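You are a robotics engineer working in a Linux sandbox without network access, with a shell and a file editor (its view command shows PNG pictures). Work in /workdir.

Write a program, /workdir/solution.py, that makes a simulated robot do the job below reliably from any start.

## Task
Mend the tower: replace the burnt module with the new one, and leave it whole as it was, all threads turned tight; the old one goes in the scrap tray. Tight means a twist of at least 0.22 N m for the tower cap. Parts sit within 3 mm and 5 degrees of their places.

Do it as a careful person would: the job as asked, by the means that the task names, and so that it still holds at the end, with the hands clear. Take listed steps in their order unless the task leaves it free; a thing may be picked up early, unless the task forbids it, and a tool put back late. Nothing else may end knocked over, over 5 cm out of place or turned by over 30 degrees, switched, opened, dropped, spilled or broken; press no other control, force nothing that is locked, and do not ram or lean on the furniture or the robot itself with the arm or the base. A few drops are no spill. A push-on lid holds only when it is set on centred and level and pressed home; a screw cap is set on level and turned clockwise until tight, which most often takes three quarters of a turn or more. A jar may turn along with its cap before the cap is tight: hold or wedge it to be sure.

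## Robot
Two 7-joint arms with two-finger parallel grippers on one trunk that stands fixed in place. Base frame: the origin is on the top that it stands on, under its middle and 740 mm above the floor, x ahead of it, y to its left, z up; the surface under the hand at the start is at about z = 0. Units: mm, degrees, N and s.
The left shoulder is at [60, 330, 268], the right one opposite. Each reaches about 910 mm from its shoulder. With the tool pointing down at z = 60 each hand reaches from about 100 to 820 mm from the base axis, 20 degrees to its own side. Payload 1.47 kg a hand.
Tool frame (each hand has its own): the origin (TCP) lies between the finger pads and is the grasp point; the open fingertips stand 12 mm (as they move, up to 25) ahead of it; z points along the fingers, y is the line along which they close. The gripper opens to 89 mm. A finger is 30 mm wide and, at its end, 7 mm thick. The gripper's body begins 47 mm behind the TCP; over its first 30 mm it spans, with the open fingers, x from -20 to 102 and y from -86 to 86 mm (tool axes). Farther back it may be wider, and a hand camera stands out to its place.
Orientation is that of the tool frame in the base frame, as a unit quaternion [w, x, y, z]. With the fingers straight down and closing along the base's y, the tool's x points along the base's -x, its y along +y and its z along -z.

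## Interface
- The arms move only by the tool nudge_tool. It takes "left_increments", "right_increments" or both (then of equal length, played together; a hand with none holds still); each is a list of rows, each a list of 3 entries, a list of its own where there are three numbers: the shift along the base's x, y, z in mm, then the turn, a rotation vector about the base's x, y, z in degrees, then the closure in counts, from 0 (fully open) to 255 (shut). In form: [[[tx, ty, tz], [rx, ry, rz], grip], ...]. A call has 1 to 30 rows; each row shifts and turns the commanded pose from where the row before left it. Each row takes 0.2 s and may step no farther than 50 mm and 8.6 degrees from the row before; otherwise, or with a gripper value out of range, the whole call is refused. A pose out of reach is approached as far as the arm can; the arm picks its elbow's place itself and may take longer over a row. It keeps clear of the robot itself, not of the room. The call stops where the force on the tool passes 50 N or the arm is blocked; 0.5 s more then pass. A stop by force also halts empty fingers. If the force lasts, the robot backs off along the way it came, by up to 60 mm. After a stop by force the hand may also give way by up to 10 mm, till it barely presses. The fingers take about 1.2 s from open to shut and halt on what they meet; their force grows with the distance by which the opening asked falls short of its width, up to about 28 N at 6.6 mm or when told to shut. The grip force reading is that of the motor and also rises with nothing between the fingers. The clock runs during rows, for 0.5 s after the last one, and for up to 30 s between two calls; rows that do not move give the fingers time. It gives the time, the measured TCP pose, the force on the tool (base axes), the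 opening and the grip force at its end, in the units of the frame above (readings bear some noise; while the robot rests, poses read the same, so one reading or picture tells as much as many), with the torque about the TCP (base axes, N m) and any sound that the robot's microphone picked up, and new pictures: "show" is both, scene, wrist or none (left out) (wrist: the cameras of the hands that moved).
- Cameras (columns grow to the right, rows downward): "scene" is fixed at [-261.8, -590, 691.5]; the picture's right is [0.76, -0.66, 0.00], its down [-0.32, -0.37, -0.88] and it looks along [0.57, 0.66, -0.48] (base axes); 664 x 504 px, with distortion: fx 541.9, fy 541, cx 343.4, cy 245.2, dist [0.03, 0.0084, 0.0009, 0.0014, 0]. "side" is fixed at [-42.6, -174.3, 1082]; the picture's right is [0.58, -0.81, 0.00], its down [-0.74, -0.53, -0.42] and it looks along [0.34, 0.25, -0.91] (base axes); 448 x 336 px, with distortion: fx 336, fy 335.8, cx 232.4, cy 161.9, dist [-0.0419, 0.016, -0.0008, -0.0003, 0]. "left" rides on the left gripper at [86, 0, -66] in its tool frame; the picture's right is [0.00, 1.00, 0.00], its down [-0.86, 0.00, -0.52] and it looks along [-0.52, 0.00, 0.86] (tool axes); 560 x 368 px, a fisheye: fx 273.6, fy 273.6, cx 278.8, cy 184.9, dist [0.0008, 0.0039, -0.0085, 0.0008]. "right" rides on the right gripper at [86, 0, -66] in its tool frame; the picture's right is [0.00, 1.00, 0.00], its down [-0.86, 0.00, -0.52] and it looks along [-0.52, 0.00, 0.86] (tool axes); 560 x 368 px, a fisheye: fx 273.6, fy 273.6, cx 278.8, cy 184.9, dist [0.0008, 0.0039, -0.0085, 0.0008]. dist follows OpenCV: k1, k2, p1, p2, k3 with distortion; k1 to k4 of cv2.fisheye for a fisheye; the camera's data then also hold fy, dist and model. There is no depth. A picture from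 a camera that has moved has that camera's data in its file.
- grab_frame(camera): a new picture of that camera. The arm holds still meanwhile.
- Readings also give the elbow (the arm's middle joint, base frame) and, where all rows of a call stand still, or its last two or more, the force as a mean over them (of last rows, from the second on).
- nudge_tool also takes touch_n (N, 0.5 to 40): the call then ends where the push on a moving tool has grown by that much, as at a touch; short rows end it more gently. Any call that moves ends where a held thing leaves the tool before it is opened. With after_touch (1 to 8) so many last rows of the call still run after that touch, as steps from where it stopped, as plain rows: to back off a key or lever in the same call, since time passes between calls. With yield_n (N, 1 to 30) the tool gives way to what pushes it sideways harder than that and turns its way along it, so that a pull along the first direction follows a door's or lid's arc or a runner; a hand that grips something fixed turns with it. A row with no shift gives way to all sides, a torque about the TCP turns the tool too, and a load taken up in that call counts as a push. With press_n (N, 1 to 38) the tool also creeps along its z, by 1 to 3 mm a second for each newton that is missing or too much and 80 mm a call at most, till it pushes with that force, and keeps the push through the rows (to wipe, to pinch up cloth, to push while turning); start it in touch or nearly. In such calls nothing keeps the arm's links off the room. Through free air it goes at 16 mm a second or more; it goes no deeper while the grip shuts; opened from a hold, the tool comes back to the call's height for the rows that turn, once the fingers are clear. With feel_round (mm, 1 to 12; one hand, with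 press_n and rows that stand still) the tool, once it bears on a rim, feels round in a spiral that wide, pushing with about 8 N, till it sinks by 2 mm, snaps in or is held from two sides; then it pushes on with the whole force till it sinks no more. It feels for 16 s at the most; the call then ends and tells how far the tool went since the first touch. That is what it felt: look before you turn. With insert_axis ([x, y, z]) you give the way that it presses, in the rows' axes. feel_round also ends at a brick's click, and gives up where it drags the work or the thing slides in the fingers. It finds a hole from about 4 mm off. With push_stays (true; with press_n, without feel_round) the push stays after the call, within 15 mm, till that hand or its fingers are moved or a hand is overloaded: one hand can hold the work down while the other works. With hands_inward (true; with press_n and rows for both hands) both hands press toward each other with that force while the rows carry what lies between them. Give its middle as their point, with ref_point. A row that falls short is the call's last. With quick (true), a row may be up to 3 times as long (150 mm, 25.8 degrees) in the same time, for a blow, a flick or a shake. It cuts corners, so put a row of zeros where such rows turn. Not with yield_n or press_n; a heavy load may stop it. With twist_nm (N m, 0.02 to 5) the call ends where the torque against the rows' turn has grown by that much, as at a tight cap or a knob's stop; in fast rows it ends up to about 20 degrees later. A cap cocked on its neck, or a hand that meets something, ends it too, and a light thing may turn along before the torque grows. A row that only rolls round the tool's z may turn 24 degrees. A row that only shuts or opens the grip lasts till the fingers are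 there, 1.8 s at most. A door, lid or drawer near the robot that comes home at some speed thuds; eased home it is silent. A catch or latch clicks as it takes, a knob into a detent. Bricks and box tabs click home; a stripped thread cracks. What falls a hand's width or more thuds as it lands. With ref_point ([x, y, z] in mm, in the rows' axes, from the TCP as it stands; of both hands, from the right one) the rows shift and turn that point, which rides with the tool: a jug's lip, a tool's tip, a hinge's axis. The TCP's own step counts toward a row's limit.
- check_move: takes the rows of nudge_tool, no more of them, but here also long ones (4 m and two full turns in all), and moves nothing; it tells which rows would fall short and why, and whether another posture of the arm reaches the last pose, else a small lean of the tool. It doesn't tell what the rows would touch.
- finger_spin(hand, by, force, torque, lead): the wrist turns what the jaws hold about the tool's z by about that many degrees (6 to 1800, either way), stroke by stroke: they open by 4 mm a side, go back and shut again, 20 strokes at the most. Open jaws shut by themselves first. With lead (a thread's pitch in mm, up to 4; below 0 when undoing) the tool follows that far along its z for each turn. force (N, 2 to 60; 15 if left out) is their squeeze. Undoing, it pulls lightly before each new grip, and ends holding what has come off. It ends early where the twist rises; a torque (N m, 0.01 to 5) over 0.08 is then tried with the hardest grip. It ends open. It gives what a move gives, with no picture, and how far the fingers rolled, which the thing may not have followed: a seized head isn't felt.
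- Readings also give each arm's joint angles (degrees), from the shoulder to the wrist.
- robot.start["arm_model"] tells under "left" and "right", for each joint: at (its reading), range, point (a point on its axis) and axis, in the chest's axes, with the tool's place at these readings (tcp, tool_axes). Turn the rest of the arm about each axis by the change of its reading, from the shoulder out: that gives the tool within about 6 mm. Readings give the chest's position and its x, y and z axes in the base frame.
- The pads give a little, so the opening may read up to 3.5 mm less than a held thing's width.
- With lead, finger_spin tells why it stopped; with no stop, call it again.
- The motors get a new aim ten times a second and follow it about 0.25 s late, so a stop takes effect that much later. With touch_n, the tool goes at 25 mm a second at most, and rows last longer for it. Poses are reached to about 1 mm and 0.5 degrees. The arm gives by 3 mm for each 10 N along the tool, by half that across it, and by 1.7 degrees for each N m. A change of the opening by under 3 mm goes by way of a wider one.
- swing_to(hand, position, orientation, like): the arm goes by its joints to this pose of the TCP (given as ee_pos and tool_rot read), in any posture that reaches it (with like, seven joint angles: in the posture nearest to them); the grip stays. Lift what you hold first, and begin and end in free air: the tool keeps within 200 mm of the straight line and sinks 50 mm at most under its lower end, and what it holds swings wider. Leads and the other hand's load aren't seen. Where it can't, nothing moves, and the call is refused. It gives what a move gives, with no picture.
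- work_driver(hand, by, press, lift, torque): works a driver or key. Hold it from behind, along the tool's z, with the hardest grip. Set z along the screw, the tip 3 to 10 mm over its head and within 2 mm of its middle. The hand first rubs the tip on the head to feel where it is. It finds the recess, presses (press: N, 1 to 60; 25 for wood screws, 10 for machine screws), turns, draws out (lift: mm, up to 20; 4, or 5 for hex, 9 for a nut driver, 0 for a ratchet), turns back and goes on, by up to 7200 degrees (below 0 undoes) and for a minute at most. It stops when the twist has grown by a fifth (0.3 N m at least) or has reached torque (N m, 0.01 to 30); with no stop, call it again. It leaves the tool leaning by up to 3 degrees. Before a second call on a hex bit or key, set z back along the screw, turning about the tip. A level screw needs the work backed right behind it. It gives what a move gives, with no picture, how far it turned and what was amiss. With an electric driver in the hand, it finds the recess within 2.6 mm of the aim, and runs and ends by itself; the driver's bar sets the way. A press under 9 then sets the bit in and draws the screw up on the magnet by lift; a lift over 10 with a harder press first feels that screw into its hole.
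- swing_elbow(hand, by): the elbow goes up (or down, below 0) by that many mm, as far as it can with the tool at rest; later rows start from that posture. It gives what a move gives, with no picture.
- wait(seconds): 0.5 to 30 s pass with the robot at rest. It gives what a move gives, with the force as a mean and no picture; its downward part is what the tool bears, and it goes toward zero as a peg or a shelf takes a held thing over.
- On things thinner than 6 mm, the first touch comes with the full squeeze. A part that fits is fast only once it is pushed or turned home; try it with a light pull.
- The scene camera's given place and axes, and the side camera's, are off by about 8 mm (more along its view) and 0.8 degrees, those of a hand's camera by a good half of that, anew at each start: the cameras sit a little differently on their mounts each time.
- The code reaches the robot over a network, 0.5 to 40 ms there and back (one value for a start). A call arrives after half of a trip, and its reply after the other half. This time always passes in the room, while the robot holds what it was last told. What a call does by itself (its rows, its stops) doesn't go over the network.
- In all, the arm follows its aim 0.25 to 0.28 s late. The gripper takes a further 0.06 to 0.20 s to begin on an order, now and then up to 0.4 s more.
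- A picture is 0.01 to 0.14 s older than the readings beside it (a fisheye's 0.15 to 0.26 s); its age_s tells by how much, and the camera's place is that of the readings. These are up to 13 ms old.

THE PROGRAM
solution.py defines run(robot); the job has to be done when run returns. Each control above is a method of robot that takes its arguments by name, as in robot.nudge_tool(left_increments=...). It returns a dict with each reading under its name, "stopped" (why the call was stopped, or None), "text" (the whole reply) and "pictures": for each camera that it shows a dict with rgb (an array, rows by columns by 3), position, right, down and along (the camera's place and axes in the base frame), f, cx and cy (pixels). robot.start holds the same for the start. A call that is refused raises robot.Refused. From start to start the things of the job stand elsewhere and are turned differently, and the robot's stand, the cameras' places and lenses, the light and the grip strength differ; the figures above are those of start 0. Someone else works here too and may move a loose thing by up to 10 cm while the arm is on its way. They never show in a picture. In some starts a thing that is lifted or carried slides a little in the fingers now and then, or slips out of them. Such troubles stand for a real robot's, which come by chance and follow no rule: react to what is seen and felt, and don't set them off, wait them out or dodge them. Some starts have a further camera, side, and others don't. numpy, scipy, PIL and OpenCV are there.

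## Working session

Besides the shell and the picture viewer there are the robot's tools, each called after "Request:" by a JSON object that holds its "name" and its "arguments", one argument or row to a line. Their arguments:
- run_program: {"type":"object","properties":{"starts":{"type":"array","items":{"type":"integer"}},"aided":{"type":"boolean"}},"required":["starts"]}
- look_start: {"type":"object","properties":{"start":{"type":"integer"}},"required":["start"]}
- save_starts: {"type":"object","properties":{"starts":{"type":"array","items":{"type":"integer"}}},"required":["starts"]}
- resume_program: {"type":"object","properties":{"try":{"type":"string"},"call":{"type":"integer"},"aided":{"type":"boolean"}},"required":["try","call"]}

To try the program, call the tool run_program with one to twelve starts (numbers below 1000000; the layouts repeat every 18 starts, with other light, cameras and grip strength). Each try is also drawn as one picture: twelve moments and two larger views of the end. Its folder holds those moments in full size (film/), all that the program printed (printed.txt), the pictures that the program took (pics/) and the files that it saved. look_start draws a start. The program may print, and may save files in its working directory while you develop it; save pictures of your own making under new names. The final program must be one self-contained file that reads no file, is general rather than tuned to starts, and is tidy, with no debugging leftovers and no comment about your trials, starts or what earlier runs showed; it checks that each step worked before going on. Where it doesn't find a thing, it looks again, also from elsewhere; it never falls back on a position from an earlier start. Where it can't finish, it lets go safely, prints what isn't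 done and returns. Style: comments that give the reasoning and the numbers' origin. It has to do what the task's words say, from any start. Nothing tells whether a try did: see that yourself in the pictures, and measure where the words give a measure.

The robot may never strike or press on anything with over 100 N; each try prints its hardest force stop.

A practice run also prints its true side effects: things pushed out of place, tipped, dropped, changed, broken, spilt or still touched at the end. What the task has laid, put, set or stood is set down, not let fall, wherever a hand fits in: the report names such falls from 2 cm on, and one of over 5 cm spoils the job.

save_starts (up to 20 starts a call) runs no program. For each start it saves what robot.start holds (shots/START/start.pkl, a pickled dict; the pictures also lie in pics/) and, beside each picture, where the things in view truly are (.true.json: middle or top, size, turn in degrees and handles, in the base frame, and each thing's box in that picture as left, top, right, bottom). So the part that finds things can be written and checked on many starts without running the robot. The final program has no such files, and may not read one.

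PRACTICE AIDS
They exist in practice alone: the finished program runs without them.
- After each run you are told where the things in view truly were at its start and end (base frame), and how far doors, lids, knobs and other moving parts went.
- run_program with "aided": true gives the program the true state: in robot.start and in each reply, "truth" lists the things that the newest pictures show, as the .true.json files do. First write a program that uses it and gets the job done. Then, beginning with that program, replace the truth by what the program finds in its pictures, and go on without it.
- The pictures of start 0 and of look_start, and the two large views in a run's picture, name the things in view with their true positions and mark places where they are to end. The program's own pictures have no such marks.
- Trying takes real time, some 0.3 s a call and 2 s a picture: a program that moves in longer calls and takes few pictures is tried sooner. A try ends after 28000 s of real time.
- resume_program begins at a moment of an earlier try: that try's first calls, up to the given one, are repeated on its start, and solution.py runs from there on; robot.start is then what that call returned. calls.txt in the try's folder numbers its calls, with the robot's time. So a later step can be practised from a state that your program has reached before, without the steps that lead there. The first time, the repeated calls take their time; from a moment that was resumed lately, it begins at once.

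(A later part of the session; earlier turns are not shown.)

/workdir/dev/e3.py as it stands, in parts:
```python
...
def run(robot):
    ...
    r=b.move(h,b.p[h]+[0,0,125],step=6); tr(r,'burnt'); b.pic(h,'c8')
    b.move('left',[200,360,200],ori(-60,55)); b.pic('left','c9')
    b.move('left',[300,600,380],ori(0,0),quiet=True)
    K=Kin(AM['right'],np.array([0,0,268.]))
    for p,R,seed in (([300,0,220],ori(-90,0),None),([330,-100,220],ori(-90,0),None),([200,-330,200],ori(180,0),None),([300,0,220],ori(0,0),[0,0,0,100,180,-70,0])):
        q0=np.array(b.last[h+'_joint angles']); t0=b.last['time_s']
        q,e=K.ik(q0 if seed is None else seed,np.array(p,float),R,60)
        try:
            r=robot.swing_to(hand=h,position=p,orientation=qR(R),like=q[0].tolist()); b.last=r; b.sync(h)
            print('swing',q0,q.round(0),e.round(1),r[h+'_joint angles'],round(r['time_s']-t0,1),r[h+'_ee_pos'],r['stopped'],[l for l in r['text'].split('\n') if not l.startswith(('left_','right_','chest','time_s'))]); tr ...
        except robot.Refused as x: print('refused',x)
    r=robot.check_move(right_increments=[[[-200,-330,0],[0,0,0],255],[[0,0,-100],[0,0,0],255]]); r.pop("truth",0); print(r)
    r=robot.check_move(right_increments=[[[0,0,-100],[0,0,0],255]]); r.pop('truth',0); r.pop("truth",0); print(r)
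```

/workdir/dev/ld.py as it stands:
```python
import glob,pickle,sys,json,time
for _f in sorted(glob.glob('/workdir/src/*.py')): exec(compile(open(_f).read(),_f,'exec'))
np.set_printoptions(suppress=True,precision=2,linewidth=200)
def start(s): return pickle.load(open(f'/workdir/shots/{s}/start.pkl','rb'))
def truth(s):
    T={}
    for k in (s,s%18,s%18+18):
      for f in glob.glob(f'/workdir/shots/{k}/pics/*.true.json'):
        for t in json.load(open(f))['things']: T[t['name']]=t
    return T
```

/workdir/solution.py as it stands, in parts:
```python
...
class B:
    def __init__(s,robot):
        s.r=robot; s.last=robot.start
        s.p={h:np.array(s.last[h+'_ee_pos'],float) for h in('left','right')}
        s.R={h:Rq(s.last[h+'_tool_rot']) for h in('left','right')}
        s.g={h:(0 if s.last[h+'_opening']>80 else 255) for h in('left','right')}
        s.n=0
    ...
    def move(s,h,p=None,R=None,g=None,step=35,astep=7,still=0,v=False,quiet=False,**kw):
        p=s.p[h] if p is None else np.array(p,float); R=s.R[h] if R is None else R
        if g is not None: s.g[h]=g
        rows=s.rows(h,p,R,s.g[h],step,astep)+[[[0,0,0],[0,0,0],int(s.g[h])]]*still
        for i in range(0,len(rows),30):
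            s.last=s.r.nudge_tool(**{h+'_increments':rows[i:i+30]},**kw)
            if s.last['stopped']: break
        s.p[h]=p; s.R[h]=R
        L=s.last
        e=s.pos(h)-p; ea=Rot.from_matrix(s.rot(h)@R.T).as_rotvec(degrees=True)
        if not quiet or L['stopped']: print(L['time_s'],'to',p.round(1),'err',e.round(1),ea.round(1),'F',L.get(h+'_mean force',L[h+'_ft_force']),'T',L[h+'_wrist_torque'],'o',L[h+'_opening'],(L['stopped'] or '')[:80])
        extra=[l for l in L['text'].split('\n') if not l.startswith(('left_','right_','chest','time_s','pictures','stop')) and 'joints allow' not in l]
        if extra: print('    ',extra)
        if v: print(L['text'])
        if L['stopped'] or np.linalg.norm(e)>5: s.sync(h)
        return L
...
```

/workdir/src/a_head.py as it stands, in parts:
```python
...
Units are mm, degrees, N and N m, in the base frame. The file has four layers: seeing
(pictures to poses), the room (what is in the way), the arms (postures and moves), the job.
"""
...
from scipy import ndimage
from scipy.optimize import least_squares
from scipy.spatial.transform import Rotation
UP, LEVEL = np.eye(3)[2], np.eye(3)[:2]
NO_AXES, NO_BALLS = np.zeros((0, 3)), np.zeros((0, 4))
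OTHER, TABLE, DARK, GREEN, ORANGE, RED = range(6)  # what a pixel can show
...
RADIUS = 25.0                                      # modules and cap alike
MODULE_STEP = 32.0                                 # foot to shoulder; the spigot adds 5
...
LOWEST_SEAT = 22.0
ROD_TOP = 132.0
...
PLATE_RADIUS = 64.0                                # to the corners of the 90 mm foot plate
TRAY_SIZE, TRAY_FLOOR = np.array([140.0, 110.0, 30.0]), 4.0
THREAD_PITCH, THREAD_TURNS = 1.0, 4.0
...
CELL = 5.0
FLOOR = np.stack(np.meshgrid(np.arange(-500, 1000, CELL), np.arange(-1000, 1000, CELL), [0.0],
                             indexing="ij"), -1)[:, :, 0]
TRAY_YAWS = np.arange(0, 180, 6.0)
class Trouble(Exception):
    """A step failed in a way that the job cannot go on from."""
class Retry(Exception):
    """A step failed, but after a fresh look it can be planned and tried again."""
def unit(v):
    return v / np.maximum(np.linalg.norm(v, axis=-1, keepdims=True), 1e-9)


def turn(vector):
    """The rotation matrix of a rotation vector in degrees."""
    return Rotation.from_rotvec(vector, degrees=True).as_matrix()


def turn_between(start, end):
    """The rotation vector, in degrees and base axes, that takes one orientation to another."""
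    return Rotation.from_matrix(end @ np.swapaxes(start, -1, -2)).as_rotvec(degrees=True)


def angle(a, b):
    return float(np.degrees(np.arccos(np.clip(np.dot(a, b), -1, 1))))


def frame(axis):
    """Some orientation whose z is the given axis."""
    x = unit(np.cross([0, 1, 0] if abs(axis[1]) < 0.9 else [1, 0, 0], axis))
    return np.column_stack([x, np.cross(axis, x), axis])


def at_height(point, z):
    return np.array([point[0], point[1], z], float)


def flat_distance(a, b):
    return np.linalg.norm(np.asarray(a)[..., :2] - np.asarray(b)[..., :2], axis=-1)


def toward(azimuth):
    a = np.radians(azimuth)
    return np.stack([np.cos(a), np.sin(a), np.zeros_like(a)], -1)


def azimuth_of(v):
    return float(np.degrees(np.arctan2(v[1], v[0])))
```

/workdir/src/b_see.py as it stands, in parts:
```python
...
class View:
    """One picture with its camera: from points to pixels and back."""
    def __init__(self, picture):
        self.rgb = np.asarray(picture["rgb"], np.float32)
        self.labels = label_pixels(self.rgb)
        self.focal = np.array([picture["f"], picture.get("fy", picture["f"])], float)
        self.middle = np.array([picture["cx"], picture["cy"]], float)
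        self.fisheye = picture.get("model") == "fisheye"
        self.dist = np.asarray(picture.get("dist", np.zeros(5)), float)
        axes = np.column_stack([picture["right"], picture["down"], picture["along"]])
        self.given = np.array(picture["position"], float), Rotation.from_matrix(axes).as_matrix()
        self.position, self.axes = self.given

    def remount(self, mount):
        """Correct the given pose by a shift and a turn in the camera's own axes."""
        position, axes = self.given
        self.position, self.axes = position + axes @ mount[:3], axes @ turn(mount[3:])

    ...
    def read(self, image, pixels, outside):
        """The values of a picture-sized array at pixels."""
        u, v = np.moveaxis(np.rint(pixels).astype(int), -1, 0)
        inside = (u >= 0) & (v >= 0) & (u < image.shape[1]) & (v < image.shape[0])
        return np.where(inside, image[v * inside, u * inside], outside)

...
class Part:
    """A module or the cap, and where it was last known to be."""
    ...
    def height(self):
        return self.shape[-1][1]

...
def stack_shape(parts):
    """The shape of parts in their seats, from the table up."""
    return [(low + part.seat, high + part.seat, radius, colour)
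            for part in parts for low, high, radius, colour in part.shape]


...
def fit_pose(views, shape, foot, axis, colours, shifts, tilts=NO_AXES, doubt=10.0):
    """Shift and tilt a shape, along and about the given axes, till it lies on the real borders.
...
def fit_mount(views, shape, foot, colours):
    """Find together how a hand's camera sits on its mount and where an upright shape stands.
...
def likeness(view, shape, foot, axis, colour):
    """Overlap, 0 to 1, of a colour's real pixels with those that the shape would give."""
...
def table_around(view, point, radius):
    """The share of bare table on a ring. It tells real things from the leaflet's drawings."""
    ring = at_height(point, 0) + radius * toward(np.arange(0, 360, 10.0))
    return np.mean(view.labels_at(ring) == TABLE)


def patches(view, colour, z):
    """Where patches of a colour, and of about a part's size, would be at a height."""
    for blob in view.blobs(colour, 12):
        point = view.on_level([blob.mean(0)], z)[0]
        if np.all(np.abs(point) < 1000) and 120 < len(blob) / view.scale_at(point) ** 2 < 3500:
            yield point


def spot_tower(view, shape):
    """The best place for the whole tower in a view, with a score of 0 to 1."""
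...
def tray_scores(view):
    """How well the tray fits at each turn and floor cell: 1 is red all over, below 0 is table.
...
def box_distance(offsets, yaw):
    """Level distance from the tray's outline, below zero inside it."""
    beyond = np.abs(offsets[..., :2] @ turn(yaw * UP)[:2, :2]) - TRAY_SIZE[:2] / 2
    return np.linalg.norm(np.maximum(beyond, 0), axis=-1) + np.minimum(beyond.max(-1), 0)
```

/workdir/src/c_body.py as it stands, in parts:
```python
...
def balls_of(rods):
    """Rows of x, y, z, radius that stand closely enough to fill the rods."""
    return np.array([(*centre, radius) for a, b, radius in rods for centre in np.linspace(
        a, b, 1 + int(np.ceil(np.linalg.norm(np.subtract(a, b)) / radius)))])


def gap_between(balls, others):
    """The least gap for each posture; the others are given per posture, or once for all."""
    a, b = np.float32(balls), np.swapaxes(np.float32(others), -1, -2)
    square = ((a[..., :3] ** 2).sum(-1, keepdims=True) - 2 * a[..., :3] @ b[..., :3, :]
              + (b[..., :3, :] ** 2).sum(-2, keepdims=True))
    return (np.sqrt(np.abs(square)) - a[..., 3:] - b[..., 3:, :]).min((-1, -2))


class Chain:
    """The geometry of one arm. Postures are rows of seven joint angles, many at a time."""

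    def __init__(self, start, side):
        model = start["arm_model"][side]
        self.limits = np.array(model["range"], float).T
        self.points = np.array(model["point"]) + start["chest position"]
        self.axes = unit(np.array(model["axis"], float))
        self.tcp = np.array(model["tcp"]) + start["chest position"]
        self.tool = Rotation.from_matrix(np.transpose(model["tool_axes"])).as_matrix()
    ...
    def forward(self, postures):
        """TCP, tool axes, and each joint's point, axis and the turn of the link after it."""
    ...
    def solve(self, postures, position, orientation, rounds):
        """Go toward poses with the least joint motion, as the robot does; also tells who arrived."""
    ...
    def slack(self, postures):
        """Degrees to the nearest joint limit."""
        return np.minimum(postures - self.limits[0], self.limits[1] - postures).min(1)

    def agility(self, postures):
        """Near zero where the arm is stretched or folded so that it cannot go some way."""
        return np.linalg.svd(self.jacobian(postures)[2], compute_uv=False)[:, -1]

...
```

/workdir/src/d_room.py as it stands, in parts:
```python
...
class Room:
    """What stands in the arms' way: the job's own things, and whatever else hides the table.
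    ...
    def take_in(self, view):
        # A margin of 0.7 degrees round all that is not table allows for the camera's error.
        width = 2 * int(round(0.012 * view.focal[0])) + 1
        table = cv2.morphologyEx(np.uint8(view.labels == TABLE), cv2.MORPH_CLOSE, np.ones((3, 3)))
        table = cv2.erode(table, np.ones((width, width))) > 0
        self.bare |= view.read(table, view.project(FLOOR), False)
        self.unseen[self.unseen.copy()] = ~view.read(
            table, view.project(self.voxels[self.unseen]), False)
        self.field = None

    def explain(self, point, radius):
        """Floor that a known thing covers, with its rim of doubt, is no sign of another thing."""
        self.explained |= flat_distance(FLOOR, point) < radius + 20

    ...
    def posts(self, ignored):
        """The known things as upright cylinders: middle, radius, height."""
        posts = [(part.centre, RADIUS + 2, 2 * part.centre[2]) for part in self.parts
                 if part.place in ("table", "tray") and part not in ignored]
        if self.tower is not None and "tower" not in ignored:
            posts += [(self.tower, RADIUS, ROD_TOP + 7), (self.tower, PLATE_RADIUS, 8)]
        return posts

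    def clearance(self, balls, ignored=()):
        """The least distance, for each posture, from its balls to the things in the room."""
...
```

View /workdir/v/m.png

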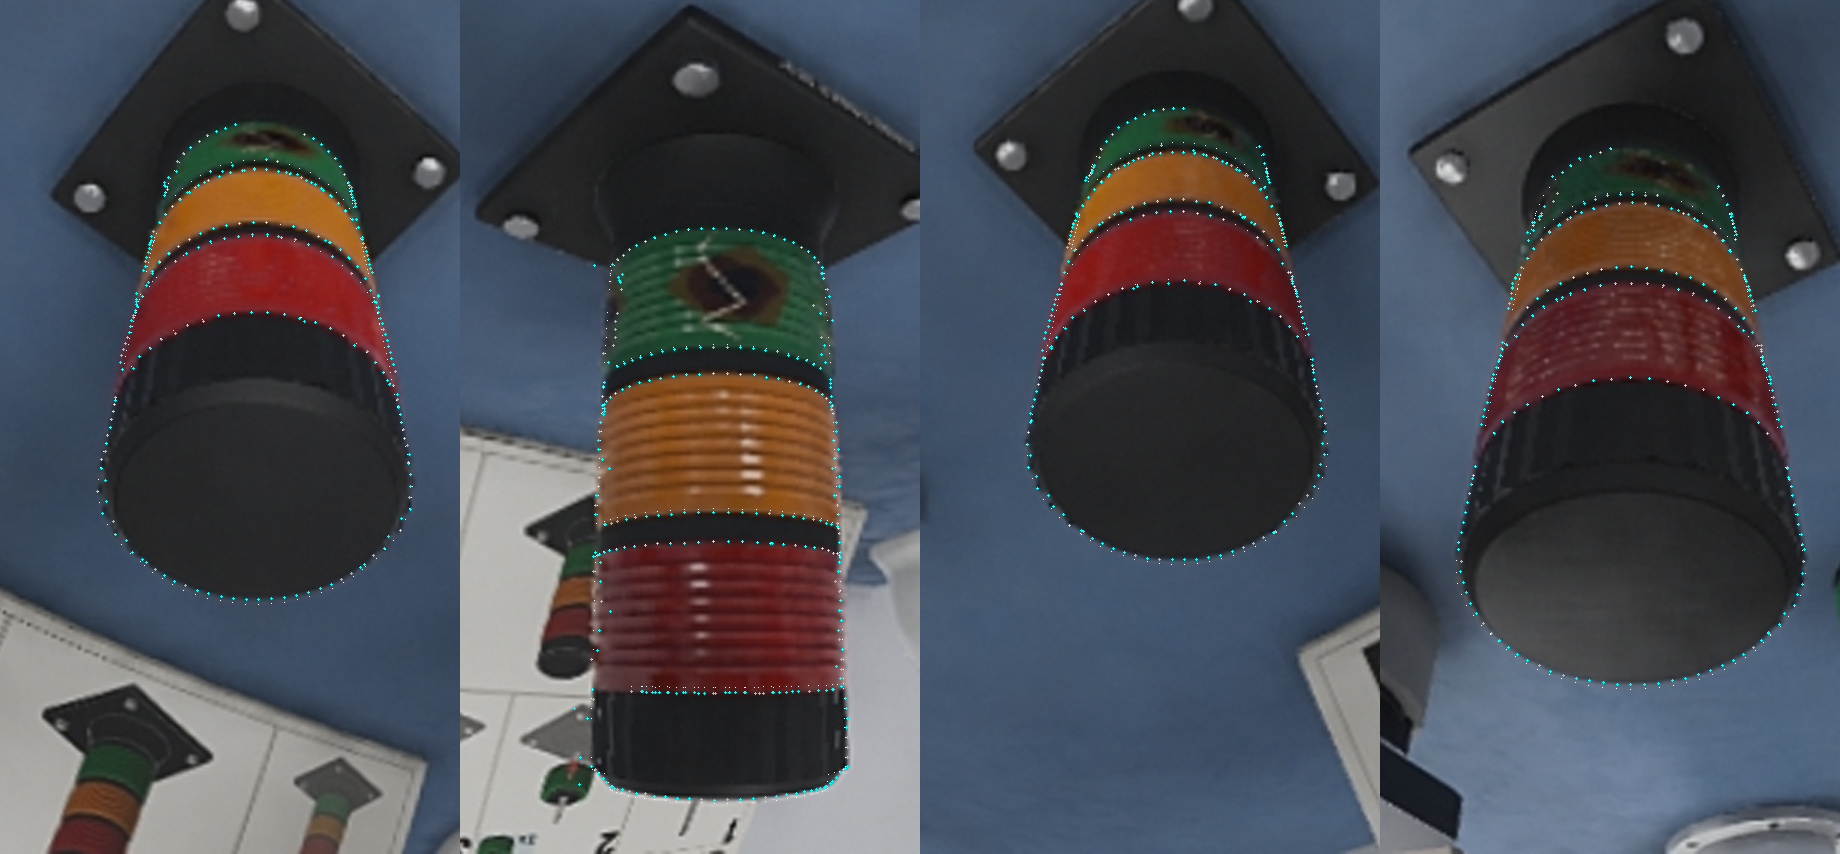

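```bash
cd /workdir && python3 -c "
exec(open('dev/ld.py').read())
for s in range(18): print(s,sorted(truth(s)))"; sed -i "s/T\[t\['name'\]\]=t$/T[t['name']]=t\n    if 'scrap tray' not in T: T['scrap tray']=dict(centre=T['scrap']['top'],yaw=T['scrap']['yaw'])/" dev/ld.py; python3 dev/t10.py $(seq 0 19)
```

```text
0 ['burnt module', 'hard hat', 'new module', 'notebook', 'orange module', 'red module', 'scrap', 'scrap tray', 'tower cap', 'tower leaflet']
1 ['burnt module', 'new module', 'orange module', 'red module', 'scrap', 'scrap tray', 'tower cap', 'tower leaflet']
2 ['burnt module', 'new module', 'orange module', 'red module', 'scrap', 'tower cap', 'tower leaflet']
3 ['burnt module', 'hard hat', 'new module', 'orange module', 'red module', 'scrap', 'scrap tray', 'tower cap', 'tower leaflet']
4 ['burnt module', 'hard hat', 'new module', 'orange module', 'red module', 'scrap', 'scrap tray', 'tower cap', 'tower leaflet']
5 ['burnt module', 'hard hat', 'new module', 'orange module', 'red module', 'scrap', 'scrap tray', 'tower cap', 'tower leaflet']
6 ['burnt module', 'hard hat', 'new module', 'orange module', 'red module', 'scrap', 'scrap tray', 'tower cap', 'tower leaflet']
7 ['burnt module', 'hard hat', 'new module', 'notebook', 'orange module', 'red module', 'scrap', 'scrap tray', 'tower cap', 'tower leaflet']
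8 ['burnt module', 'new module', 'notebook', 'orange module', 'red module', 'scrap', 'scrap tray', 'tower cap', 'tower leaflet']
9 ['burnt module', 'hard hat', 'new module', 'orange module', 'red module', 'scrap', 'scrap tray', 'tower cap', 'tower leaflet']
10 ['burnt module', 'new module', 'orange module', 'red module', 'scrap', 'scrap tray', 'tower cap', 'tower leaflet']
11 ['burnt module', 'new module', 'notebook', 'orange module', 'red module', 'scrap', 'scrap tray', 'tower cap', 'tower leaflet']
12 ['burnt module', 'new module', 'orange module', 'red module', 'scrap', 'scrap tray', 'tower cap', 'tower leaflet']
13 ['burnt module', 'new module', 'orange module', 'red module', 'scrap', 'tower cap']
14 ['burnt module', 'hard hat', 'new module', 'notebook', 'orange module', 'red module', 'scrap', 'scrap tray', 'tower cap', 'tower leaflet']
15 ['burnt module', 'hard hat', 'new module', 'orange module', 'red module', 'scrap', 'scrap tray', 'tower cap', 'tower leaflet']
16 ['burnt module', 'hard hat', 'new module', 'orange module', 'red module', 'scrap', 'scrap tray', 'tower cap', 'tower leaflet']
17 ['burnt module', 'hard hat', 'new module', 'orange module', 'red module', 'scrap', 'scrap tray', 'tower cap', 'tower leaflet']
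0: Tsc 0.79 e20 | Ysc 0.89 e27 a0 | Gsc 0.4 0.01 e12 Tri 0.07 e297 Tle 0.21 e287 Tsi 0.56 e9 | Ysi 0.42 e10 a-6 | Gsi 0.9 0.69 e11 1.4
1: Tsc 0.82 e50 | Ysc 0.96 e40 a0 | Gsc 0.4 0.09 e96 Tri 0.71 e10 | Yri 0.90 e14 a0 | Gri 1.0 0.87 e7 | Gri 0.5 0.00 e181 Tle 0.24 e279 Tsi 0.54 e8 | Ysi 0.93 e11 a0 | Gsi 0.9 0.71 e6 1.4
2: Tsc 0.78 e15 | Ysc 0.89 e18 a0 | Gsc 0.8 0.76 e17 Tri 0.72 e3 | Yri 0.94 e0 a0 | Gri 1.0 0.92 e4 Tle 0.68 e7 | Yle 0.91 e5 a0 | Gle 0.9 0.86 e8 | Gle 0.4 0.17 e115 Tsi 0.22 e279 | Ysi 0.95 e5 a0 | Gsi 1.0 0.78 e5 1.4
3: Tsc 0.79 e12 | Ysc 0.92 e5 a0 | Gsc 0.6 0.83 e19 | Gsc 0.4 0.25 e253 Tri 0.66 e11 | Yri 0.53 e16 a0 | Gri 0.6 0.50 e15 Tle 0.80 e4 | Yle 0.71 e5 a0 | Gle 0.8 0.86 e7 Tsi 0.24 e326 | Ysi 0.94 e7 a0 | Gsi 1.0 0.78 e8 1.4
4: Tsc 0.77 e21 | Ysc 0.53 e30 a0 | Gsc 0.8 0.80 e19 Tri 0.72 e6 | Yri 0.69 e7 a0 Tle 0.66 e8 | Yle 0.22 e10 a0 | Ysi 0.93 e5 a0 | Gsi 1.0 0.75 e5 1.4
5: Tsc 0.78 e8 | Ysc 0.19 e22 a-84 | Gsc 0.4 0.17 e306 | Gsc 0.8 0.83 e5 Tri 0.27 e306 | Yri 0.23 e18 a-90 | Gri 1.0 0.84 e5 Tle 0.25 e292 | Gle 0.3 0.00 e8 Tsi 0.66 e9 | Ysi 0.93 e11 a0 | Gsi 0.9 0.81 e9 1.4
6: Tsc 0.77 e15 | Gsc 0.4 0.37 e230 | Gsc 0.8 0.73 e11 Tri 0.09 e324 Tle 0.80 e13 | Yle 0.95 e10 a0 Tsi 0.21 e326 | Ysi 0.96 e18 a0 | Gsi 1.0 0.82 e17 1.4
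7: Tsc 0.81 e11 | Ysc 0.91 e11 a0 | Gsc 0.4 0.57 e11 Tri 0.75 e12 | Yri 0.88 e14 a0 | Gri 0.8 0.81 e11 Tle 0.57 e7 | Yle 0.54 e7 a0 | Gle 0.4 0.53 e8 Tsi 0.18 e173 | Ysi 0.56 e0 a6 | Gsi 0.9 0.75 e5 1.4
8: Tsc 0.73 e12 | Ysc 0.76 e10 a0 | Gsc 0.6 0.59 e18 | Gsc 0.3 0.18 e145 Tri 0.21 e269 | Gri 0.6 0.26 e3 Tle 0.48 e10 | Yle 0.45 e11 a0 | Gle 0.8 0.74 e12 Tsi 0.43 e7 | Ysi 0.96 e11 a0 | Gsi 1.0 0.76 e6 1.4
9: Tsc 0.80 e7 | Ysc 0.42 e11 a0 | Gsc 0.8 0.80 e10 Tri 0.66 e2 | Yri 0.95 e5 a0 | Gri 0.8 0.87 e3 | Gri 0.4 0.00 e129 Tle 0.77 e5 | Yle 0.59 e0 a0 | Ysi 0.79 e11 a0 | Gsi 0.8 0.76 e9 1.3
10: Tsc 0.79 e17 | Gsc 0.8 0.74 e19 Tri 0.27 e1 | Yri 0.25 e5 a0 | Gri 0.9 0.85 e2 Tle 0.58 e286 | Yle 0.38 e0 a0 | Gle 0.8 0.88 e1 | Ysi 0.77 e5 a0 | Gsi 1.0 0.80 e8 1.4
11: Tsc 0.78 e6 | Ysc 0.95 e5 a0 | Gsc 0.8 0.83 e7 Tle 0.67 e10 | Yle 0.85 e7 a0 | Gle 0.5 0.68 e9 Tsi 0.63 e10 | Ysi 0.91 e14 a0 | Gsi 1.0 0.71 e8 1.4
12: Tsc 0.76 e39 | Ysc 0.92 e40 a0 | Gsc 0.8 0.80 e38 Tri 0.78 e3 | Yri 0.94 e7 a0 | Gri 0.5 0.57 e5 Tle 0.79 e4 | Yle 0.78 e0 a0 Tsi 0.48 e5 | Ysi 0.57 e7 a0 | Gsi 1.0 0.82 e4 1.3
13: Tsc 0.82 e14 | Ysc 0.93 e5 a0 Tsi 0.79 e16 | Ysi 0.53 e20 a0 | Gsi 0.8 0.81 e11 1.2
14: Tsc 0.79 e3 | Ysc 0.88 e5 a0 | Gsc 0.4 0.54 e3 | Gsc 0.4 0.27 e126 Tri 0.47 e262 | Gri 0.9 0.80 e5 Tle 0.12 e262 | Gle 0.8 0.81 e5 Tsi 0.63 e10 | Ysi 0.94 e11 a0 | Gsi 0.8 0.58 e8 1.4
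15: Tsc 0.77 e8 | Ysc 0.93 e5 a0 | Yri 0.40 e7 a0 Tle 0.77 e11 | Yle 0.58 e14 a0 Tsi 0.61 e17 | Ysi 0.42 e22 a0 | Gsi 0.9 0.78 e17 1.2
16: Tsc 0.78 e18 | Ysc 0.34 e21 a0 | Gsc 0.8 0.83 e16 Tri 0.67 e5 | Yri 0.97 e15 a0 | Gri 0.7 0.59 e4 | Gri 0.4 0.00 e182 Tle 0.73 e1 | Yle 0.96 e5 a0 | Gle 0.8 0.66 e6 Tsi 0.49 e248 | Ysi 0.60 e5 a6 | Gsi 1.0 0.75 e7 1.5
17: Tsc 0.76 e15 | Ysc 0.35 e22 a0 | Gsc 0.4 0.26 e338 | Gsc 1.0 0.79 e11 Tri 0.34 e264 Tle 0.77 e10 | Yle 0.79 e7 a0 Tsi 0.16 e258 | Ysi 0.68 e7 a-6 | Gsi 0.9 0.82 e10 1.4
18: Tsc 0.76 e19 | Ysc 0.67 e21 a0 | Gsc 0.4 0.31 e196 | Gsc 0.8 0.78 e21 Tri 0.40 e6 | Gri 0.8 0.81 e6 Tle 0.23 e6 | Yle 0.48 e0 a0 | Ysi 0.94 e5 a0 | Gsi 1.0 0.80 e7 1.4
19: Tsc 0.78 e8 | Ysc 0.94 e21 a0 | Gsc 0.6 0.83 e5 Tri 0.30 e284 Tle 0.45 e280 | Yle 0.18 e7 a0 | Gle 0.6 0.51 e6 Tsi 0.58 e8 | Ysi 0.92 e7 a0 | Gsi 0.8 0.59 e9 1.4
```

View /workdir/v/m.png

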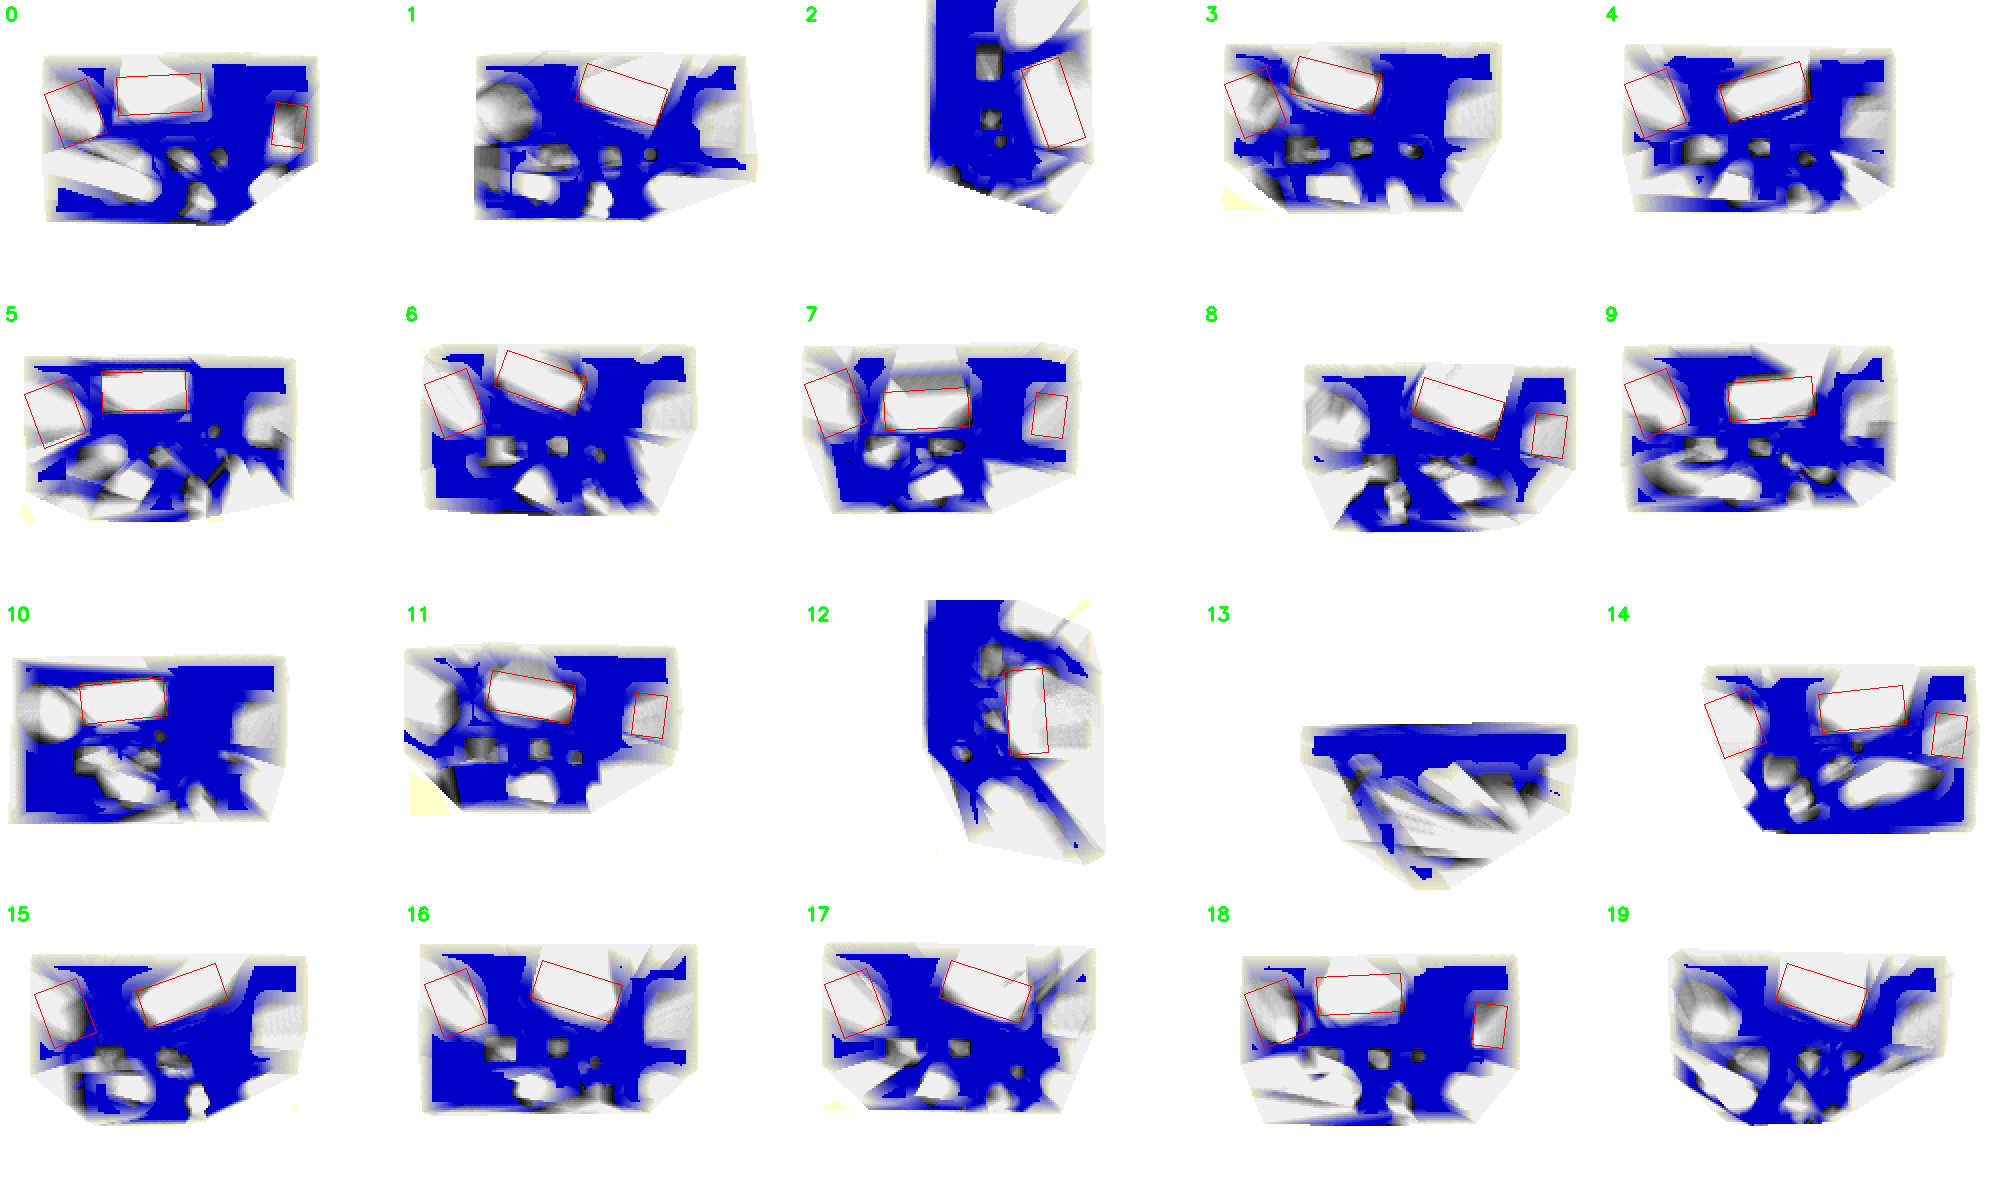

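```bash
cd /workdir && python3 - <<'E'
s=open('src/d_room.py').read()
s=s.replace('''        # A margin of 0.7 degrees round all that is not table allows for the camera's error.
        width = 2 * int(round(0.012 * view.focal[0])) + 1
''','''        # A margin round all that is not table allows for 2.5 times the camera's stated error.
        width = 2 * int(np.radians(1.0 if view.fisheye else 2.0) * view.focal[0]) + 1
''')
open('src/d_room.py','w').write(s)
E
cat > src/e_arm.py <<'E'

# ------------------------------------------------------------------------------ the arms

SHUT, AJAR, OPEN = 255, 80, 38       # closures; the last two leave about 62 and 75 mm
LENS = np.array([86.0, 0.0, -66.0])  # the hand camera's stated place in the tool frame


def hand_axes(heading, lean=0.0):
    """The tool's orientations for headings (where its camera looks), fingers leaning that way."""
    return turn(np.multiply.outer(heading, UP)) @ turn([0, 180 - lean, 0])


class Rig:
    """The robot and its latest readings."""

    def __init__(self, robot):
        self.robot, self.reading = robot, robot.start

    def call(self, control, **arguments):
        try:
            self.reading = getattr(self.robot, control)(**arguments)
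        except self.robot.Refused as refusal:
            raise Retry(f"{control} was refused: {refusal}") from refusal
        return self.reading["stopped"]


class Arm(Chain):
    """One arm's readings, moves and camera."""

    def __init__(self, rig, side):
        super().__init__(rig.reading, side)
        self.rig, self.side = rig, side
        self.closure, self.grip = 0, None
        self.clear_height = 0.0  # where it is safe to move sideways from the present place
        self.mount = None        # the camera's error on its mount, once measured
        self.lens_axes = self.orientation.T @ View(rig.reading["pictures"][side]).axes

    def read(self, name):
        return np.array(self.rig.reading[f"{self.side}_{name}"], float)

    @property
    def position(self):
        return self.read("ee_pos")

    @property
    def orientation(self):
        return Rotation.from_quat(np.roll(self.read("tool_rot"), -1)).as_matrix()

    @property
    def posture(self):
        return self.read("joint angles")

    @property
    def load(self):
        return self.grip.balls if self.grip else NO_BALLS

    def play(self, steps, **options):
        """Run steps of shift and turn; tells why they were stopped, or None."""
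        rows = [[list(step[:3]), list(step[3:]), self.closure] for step in np.array(steps).tolist()]
        for first in range(0, len(rows), 30):
            increments = {f"{self.side}_increments": rows[first:first + 30]}
            stopped = self.rig.call("nudge_tool", **increments, **options)
            if stopped:
                return stopped
        return None

    def go(self, position, orientation=None, pace=20.0, **options):
        """Move in a line. Going by the difference to the readings cancels the arm's steady sag."""
        rotation = np.zeros(3) if orientation is None else turn_between(self.orientation, orientation)
        return self.play(steps_of(position - self.position, rotation, pace, 6.0), **options)

    def settle(self, position, orientation, tolerance=0.3):
        """Move, then correct till the readings agree; friction swallows some small steps."""
        for _ in range(6):
            shift, rotation = position - self.position, turn_between(self.orientation, orientation)
            if max(*np.abs(shift) * [1, 1, 0.4], *np.abs(rotation) * 0.5) < tolerance:
                return
            if self.play(steps_of(shift, rotation, 15.0, 6.0) + [np.zeros(6)] * 2):
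                raise Retry("the hand was stopped on its way")

    def lower(self, depth, beyond=0.0, touch=8.0):
        """Go down by feel, slowly round the depth at which a touch is expected (if beyond)."""
        slow = min(beyond, depth)
        steps = steps_of((slow - depth) * UP, np.zeros(3), 5.0, 1.0) if depth > slow else []
        if beyond:
            steps += steps_of(-(slow + beyond) * UP, np.zeros(3), 1.5, 1.0)
        return self.play(steps, touch_n=touch)

    def roll(self, degrees, lead=0.0, **options):
        """Turn the upright hand anticlockwise as seen from above; tells how far it got."""
        before, axis = self.orientation, -self.orientation[:, 2]
        self.play(steps_of(lead * degrees / 360 * UP, degrees * axis, 5.0, 20.0), **options)
        short = (degrees - turn_between(before, self.orientation)[2]) * np.sign(degrees)
        return abs(degrees) - ((short + 20) % 360 - 20)

    def set_fingers(self, closure):
        if closure != self.closure:
            self.closure = closure
            self.play([np.zeros(6)])

    def holds_part(self):
        return 2 * RADIUS - 5 < self.read("opening") < 2 * RADIUS + 3  # the pads give by 3.5

    def twist(self, readings=1):
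        """The torque against a clockwise turn. One reading has about 0.03 N m of noise."""
        torques = [self.read("wrist_torque")[2]]
        for _ in range(readings - 1):
            self.rig.call("wait", seconds=0.5)
            torques.append(self.read("wrist_torque")[2])
        return np.mean(torques)

    def rise(self):
        if self.position[2] < self.clear_height - 5:
            return self.go(at_height(self.position, self.clear_height), pace=10.0)
        return None

    def can_follow(self, positions, orientations):
        """Ask the robot, which knows its body best, whether these poses are in reach in turn."""
        positions = np.vstack([self.position, positions])
        orientations = np.vstack([[self.orientation], orientations])
        steps = zip(np.diff(positions, axis=0), turn_between(orientations[:-1], orientations[1:]))
        rows = [[shift.tolist(), rotation.tolist(), self.closure] for shift, rotation in steps]
        reply = self.rig.robot.check_move(**{f"{self.side}_increments": rows})
        return "fall short" not in reply["text"]

    def swing(self, goal):
        """Go straight in joint angles, in pieces that keep within what swing_to allows."""
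        postures = np.linspace(self.posture, goal, 9)
        tcp, tool = self.forward(postures)[:2]
        bulge = np.linalg.norm(tcp - np.linspace(tcp[0], tcp[-1], 9), axis=1).max()
        if bulge > 100 or tcp[:, 2].min() < min(tcp[0, 2], tcp[-1, 2]) - 25:
            self.swing(postures[4])
            self.swing(goal)
        elif self.rig.call("swing_to", hand=self.side, position=tcp[-1].tolist(), like=goal.tolist(),
                           orientation=np.roll(Rotation.from_matrix(tool[-1]).as_quat(), 1).tolist()):
            raise Retry("the arm was stopped on its way")

    def view(self):
        """A picture from the hand at rest, placed by the tool's reading and the measured mount."""
        self.rig.call("wait", seconds=0.7)  # the arm's lag and the picture's age
        view = View(self.rig.robot.grab_frame(camera=self.side)["pictures"][self.side])
        view.given = self.position + self.orientation @ LENS, self.orientation @ self.lens_axes
        view.remount(np.zeros(6) if self.mount is None else self.mount)
        return view


def steps_of(shift, rotation, longest, widest):
    count = int(np.ceil(max(np.linalg.norm(shift) / longest, np.linalg.norm(rotation) / widest, 1)))
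    return [np.r_[shift, rotation] / count] * count


@dataclass
class Station:
    """A run of tool poses that one arm can follow, such as down to a part, and its postures."""
    arm: Arm
    positions: np.ndarray
    orientations: np.ndarray
    postures: np.ndarray
    load: np.ndarray
    cost: float


class Pilot:
    """Chooses postures and routes that keep both arms clear of the room and of each other."""
    WEIGHTS = np.array([1, 1, 0.8, 1, 0.5, 0.5, 0.25])  # roughly how far each joint moves things
    LEAST_GAP, TRAVEL_GAP = 5.0, 22.0

    def __init__(self, arms, room):
        self.arms, self.room = arms, room
        self.random = np.random.default_rng(0)

    def other(self, arm):
        return self.arms[arm is self.arms[0]]

    def fixtures(self, arm):
        """The parts of the robot that cannot get out of an arm's way."""
        other = self.other(arm)
        return np.vstack([balls_of(MAST), other.link_balls[other.link_of == 0], [*other.shoulder, 54]])

    def travel(self, a, b):
        return np.linalg.norm((a - b) * self.WEIGHTS, axis=-1)

    def gaps(self, arm, postures, load, ignored=(), obstacles=NO_BALLS):
        """Each posture's least distance to the room, the robot, the arm itself and the table."""
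        balls = arm.balls(postures, load)
        link = np.r_[arm.link_of, np.full(balls.shape[1] - len(arm.link_of), 7)]
        # Fingertips and load are meant to come down to the table; all that is behind them is not.
        bulk = balls[:, np.r_[arm.link_of > 2, arm.hand_balls[:, 2] < -30, np.zeros(len(load), bool)]]
        return np.min([self.room.clearance(balls[:, link > 2], ignored),
                       gap_between(balls[:, link > 1], np.vstack([self.fixtures(arm), obstacles])),
                       gap_between(balls[:, link == 7], balls[:, link < 6]),
                       gap_between(balls[:, (link == 5) | (link == 6)], balls[:, link < 3]),
                       (bulk[..., 2] - bulk[..., 3]).min(1)], axis=0)

    def plan(self, arm, positions, orientations, costs=0.0, load=NO_BALLS, **surroundings):
        """The best of several runs of poses (arrays: run by pose) for an arm, or None."""
        run = np.arange(max(700, 6 * len(positions))) % len(positions)
        # Seven joints reach a pose in many ways: try from near the present posture and from afar.
        near = arm.posture + self.random.normal(0, 25, (len(run), 7))
        afar = self.random.uniform([-170, -80, -170, 40, -60, 40, -170],
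                                   [170, 80, 170, 140, 60, 130, 170], (len(run), 7))
        postures = np.where(self.random.random((len(run), 1)) < 0.4, near, afar)
        history, worst = np.zeros((len(run), 0, 7)), np.tile([50.0, 40.0, 1.0], (len(run), 1))
        for step in range(positions.shape[1]):
            postures, arrived = arm.solve(postures, positions[run, step], orientations[run, step],
                                          4 if step else 25)
            gaps = np.full(len(run), -1.0)
            able = arrived & (arm.slack(postures) > 8)
            if able.any():
                gaps[able] = self.gaps(arm, postures[able], load, **surroundings)
            worst = np.minimum(worst, np.c_[gaps, arm.slack(postures), arm.agility(postures)])
            keep = (gaps > self.LEAST_GAP) & (worst[:, 2] > 0.08)
            if not keep.any():
                return None
            history = np.hstack([history, postures[:, None]])[keep]
            run, postures, worst = run[keep], postures[keep], worst[keep]
        # Little room, a joint near its limit, an awkward posture and a long way all cost.
        cost = ((np.array([30, 12, 0.2]) / worst).sum(1) + self.travel(history[:, 0], arm.posture) / 150
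                + np.broadcast_to(costs, len(positions))[run])
        best = np.argmin(cost)
        return Station(arm, positions[run[best]], orientations[run[best]], history[best], load,
                       cost[best])

    def between(self, a, b, spacing):
        return np.linspace(a, b, 2 + int(self.travel(a, b) / spacing))

    def route(self, arm, goal, obstacles=NO_BALLS):
        """Postures to swing through: straight if that is clear, else the shortest way round."""
        ends = np.array([arm.posture, goal])
        end_tcps, end_tools = arm.forward(ends)[:2]
        end_gaps = self.gaps(arm, ends, arm.load, obstacles=obstacles)

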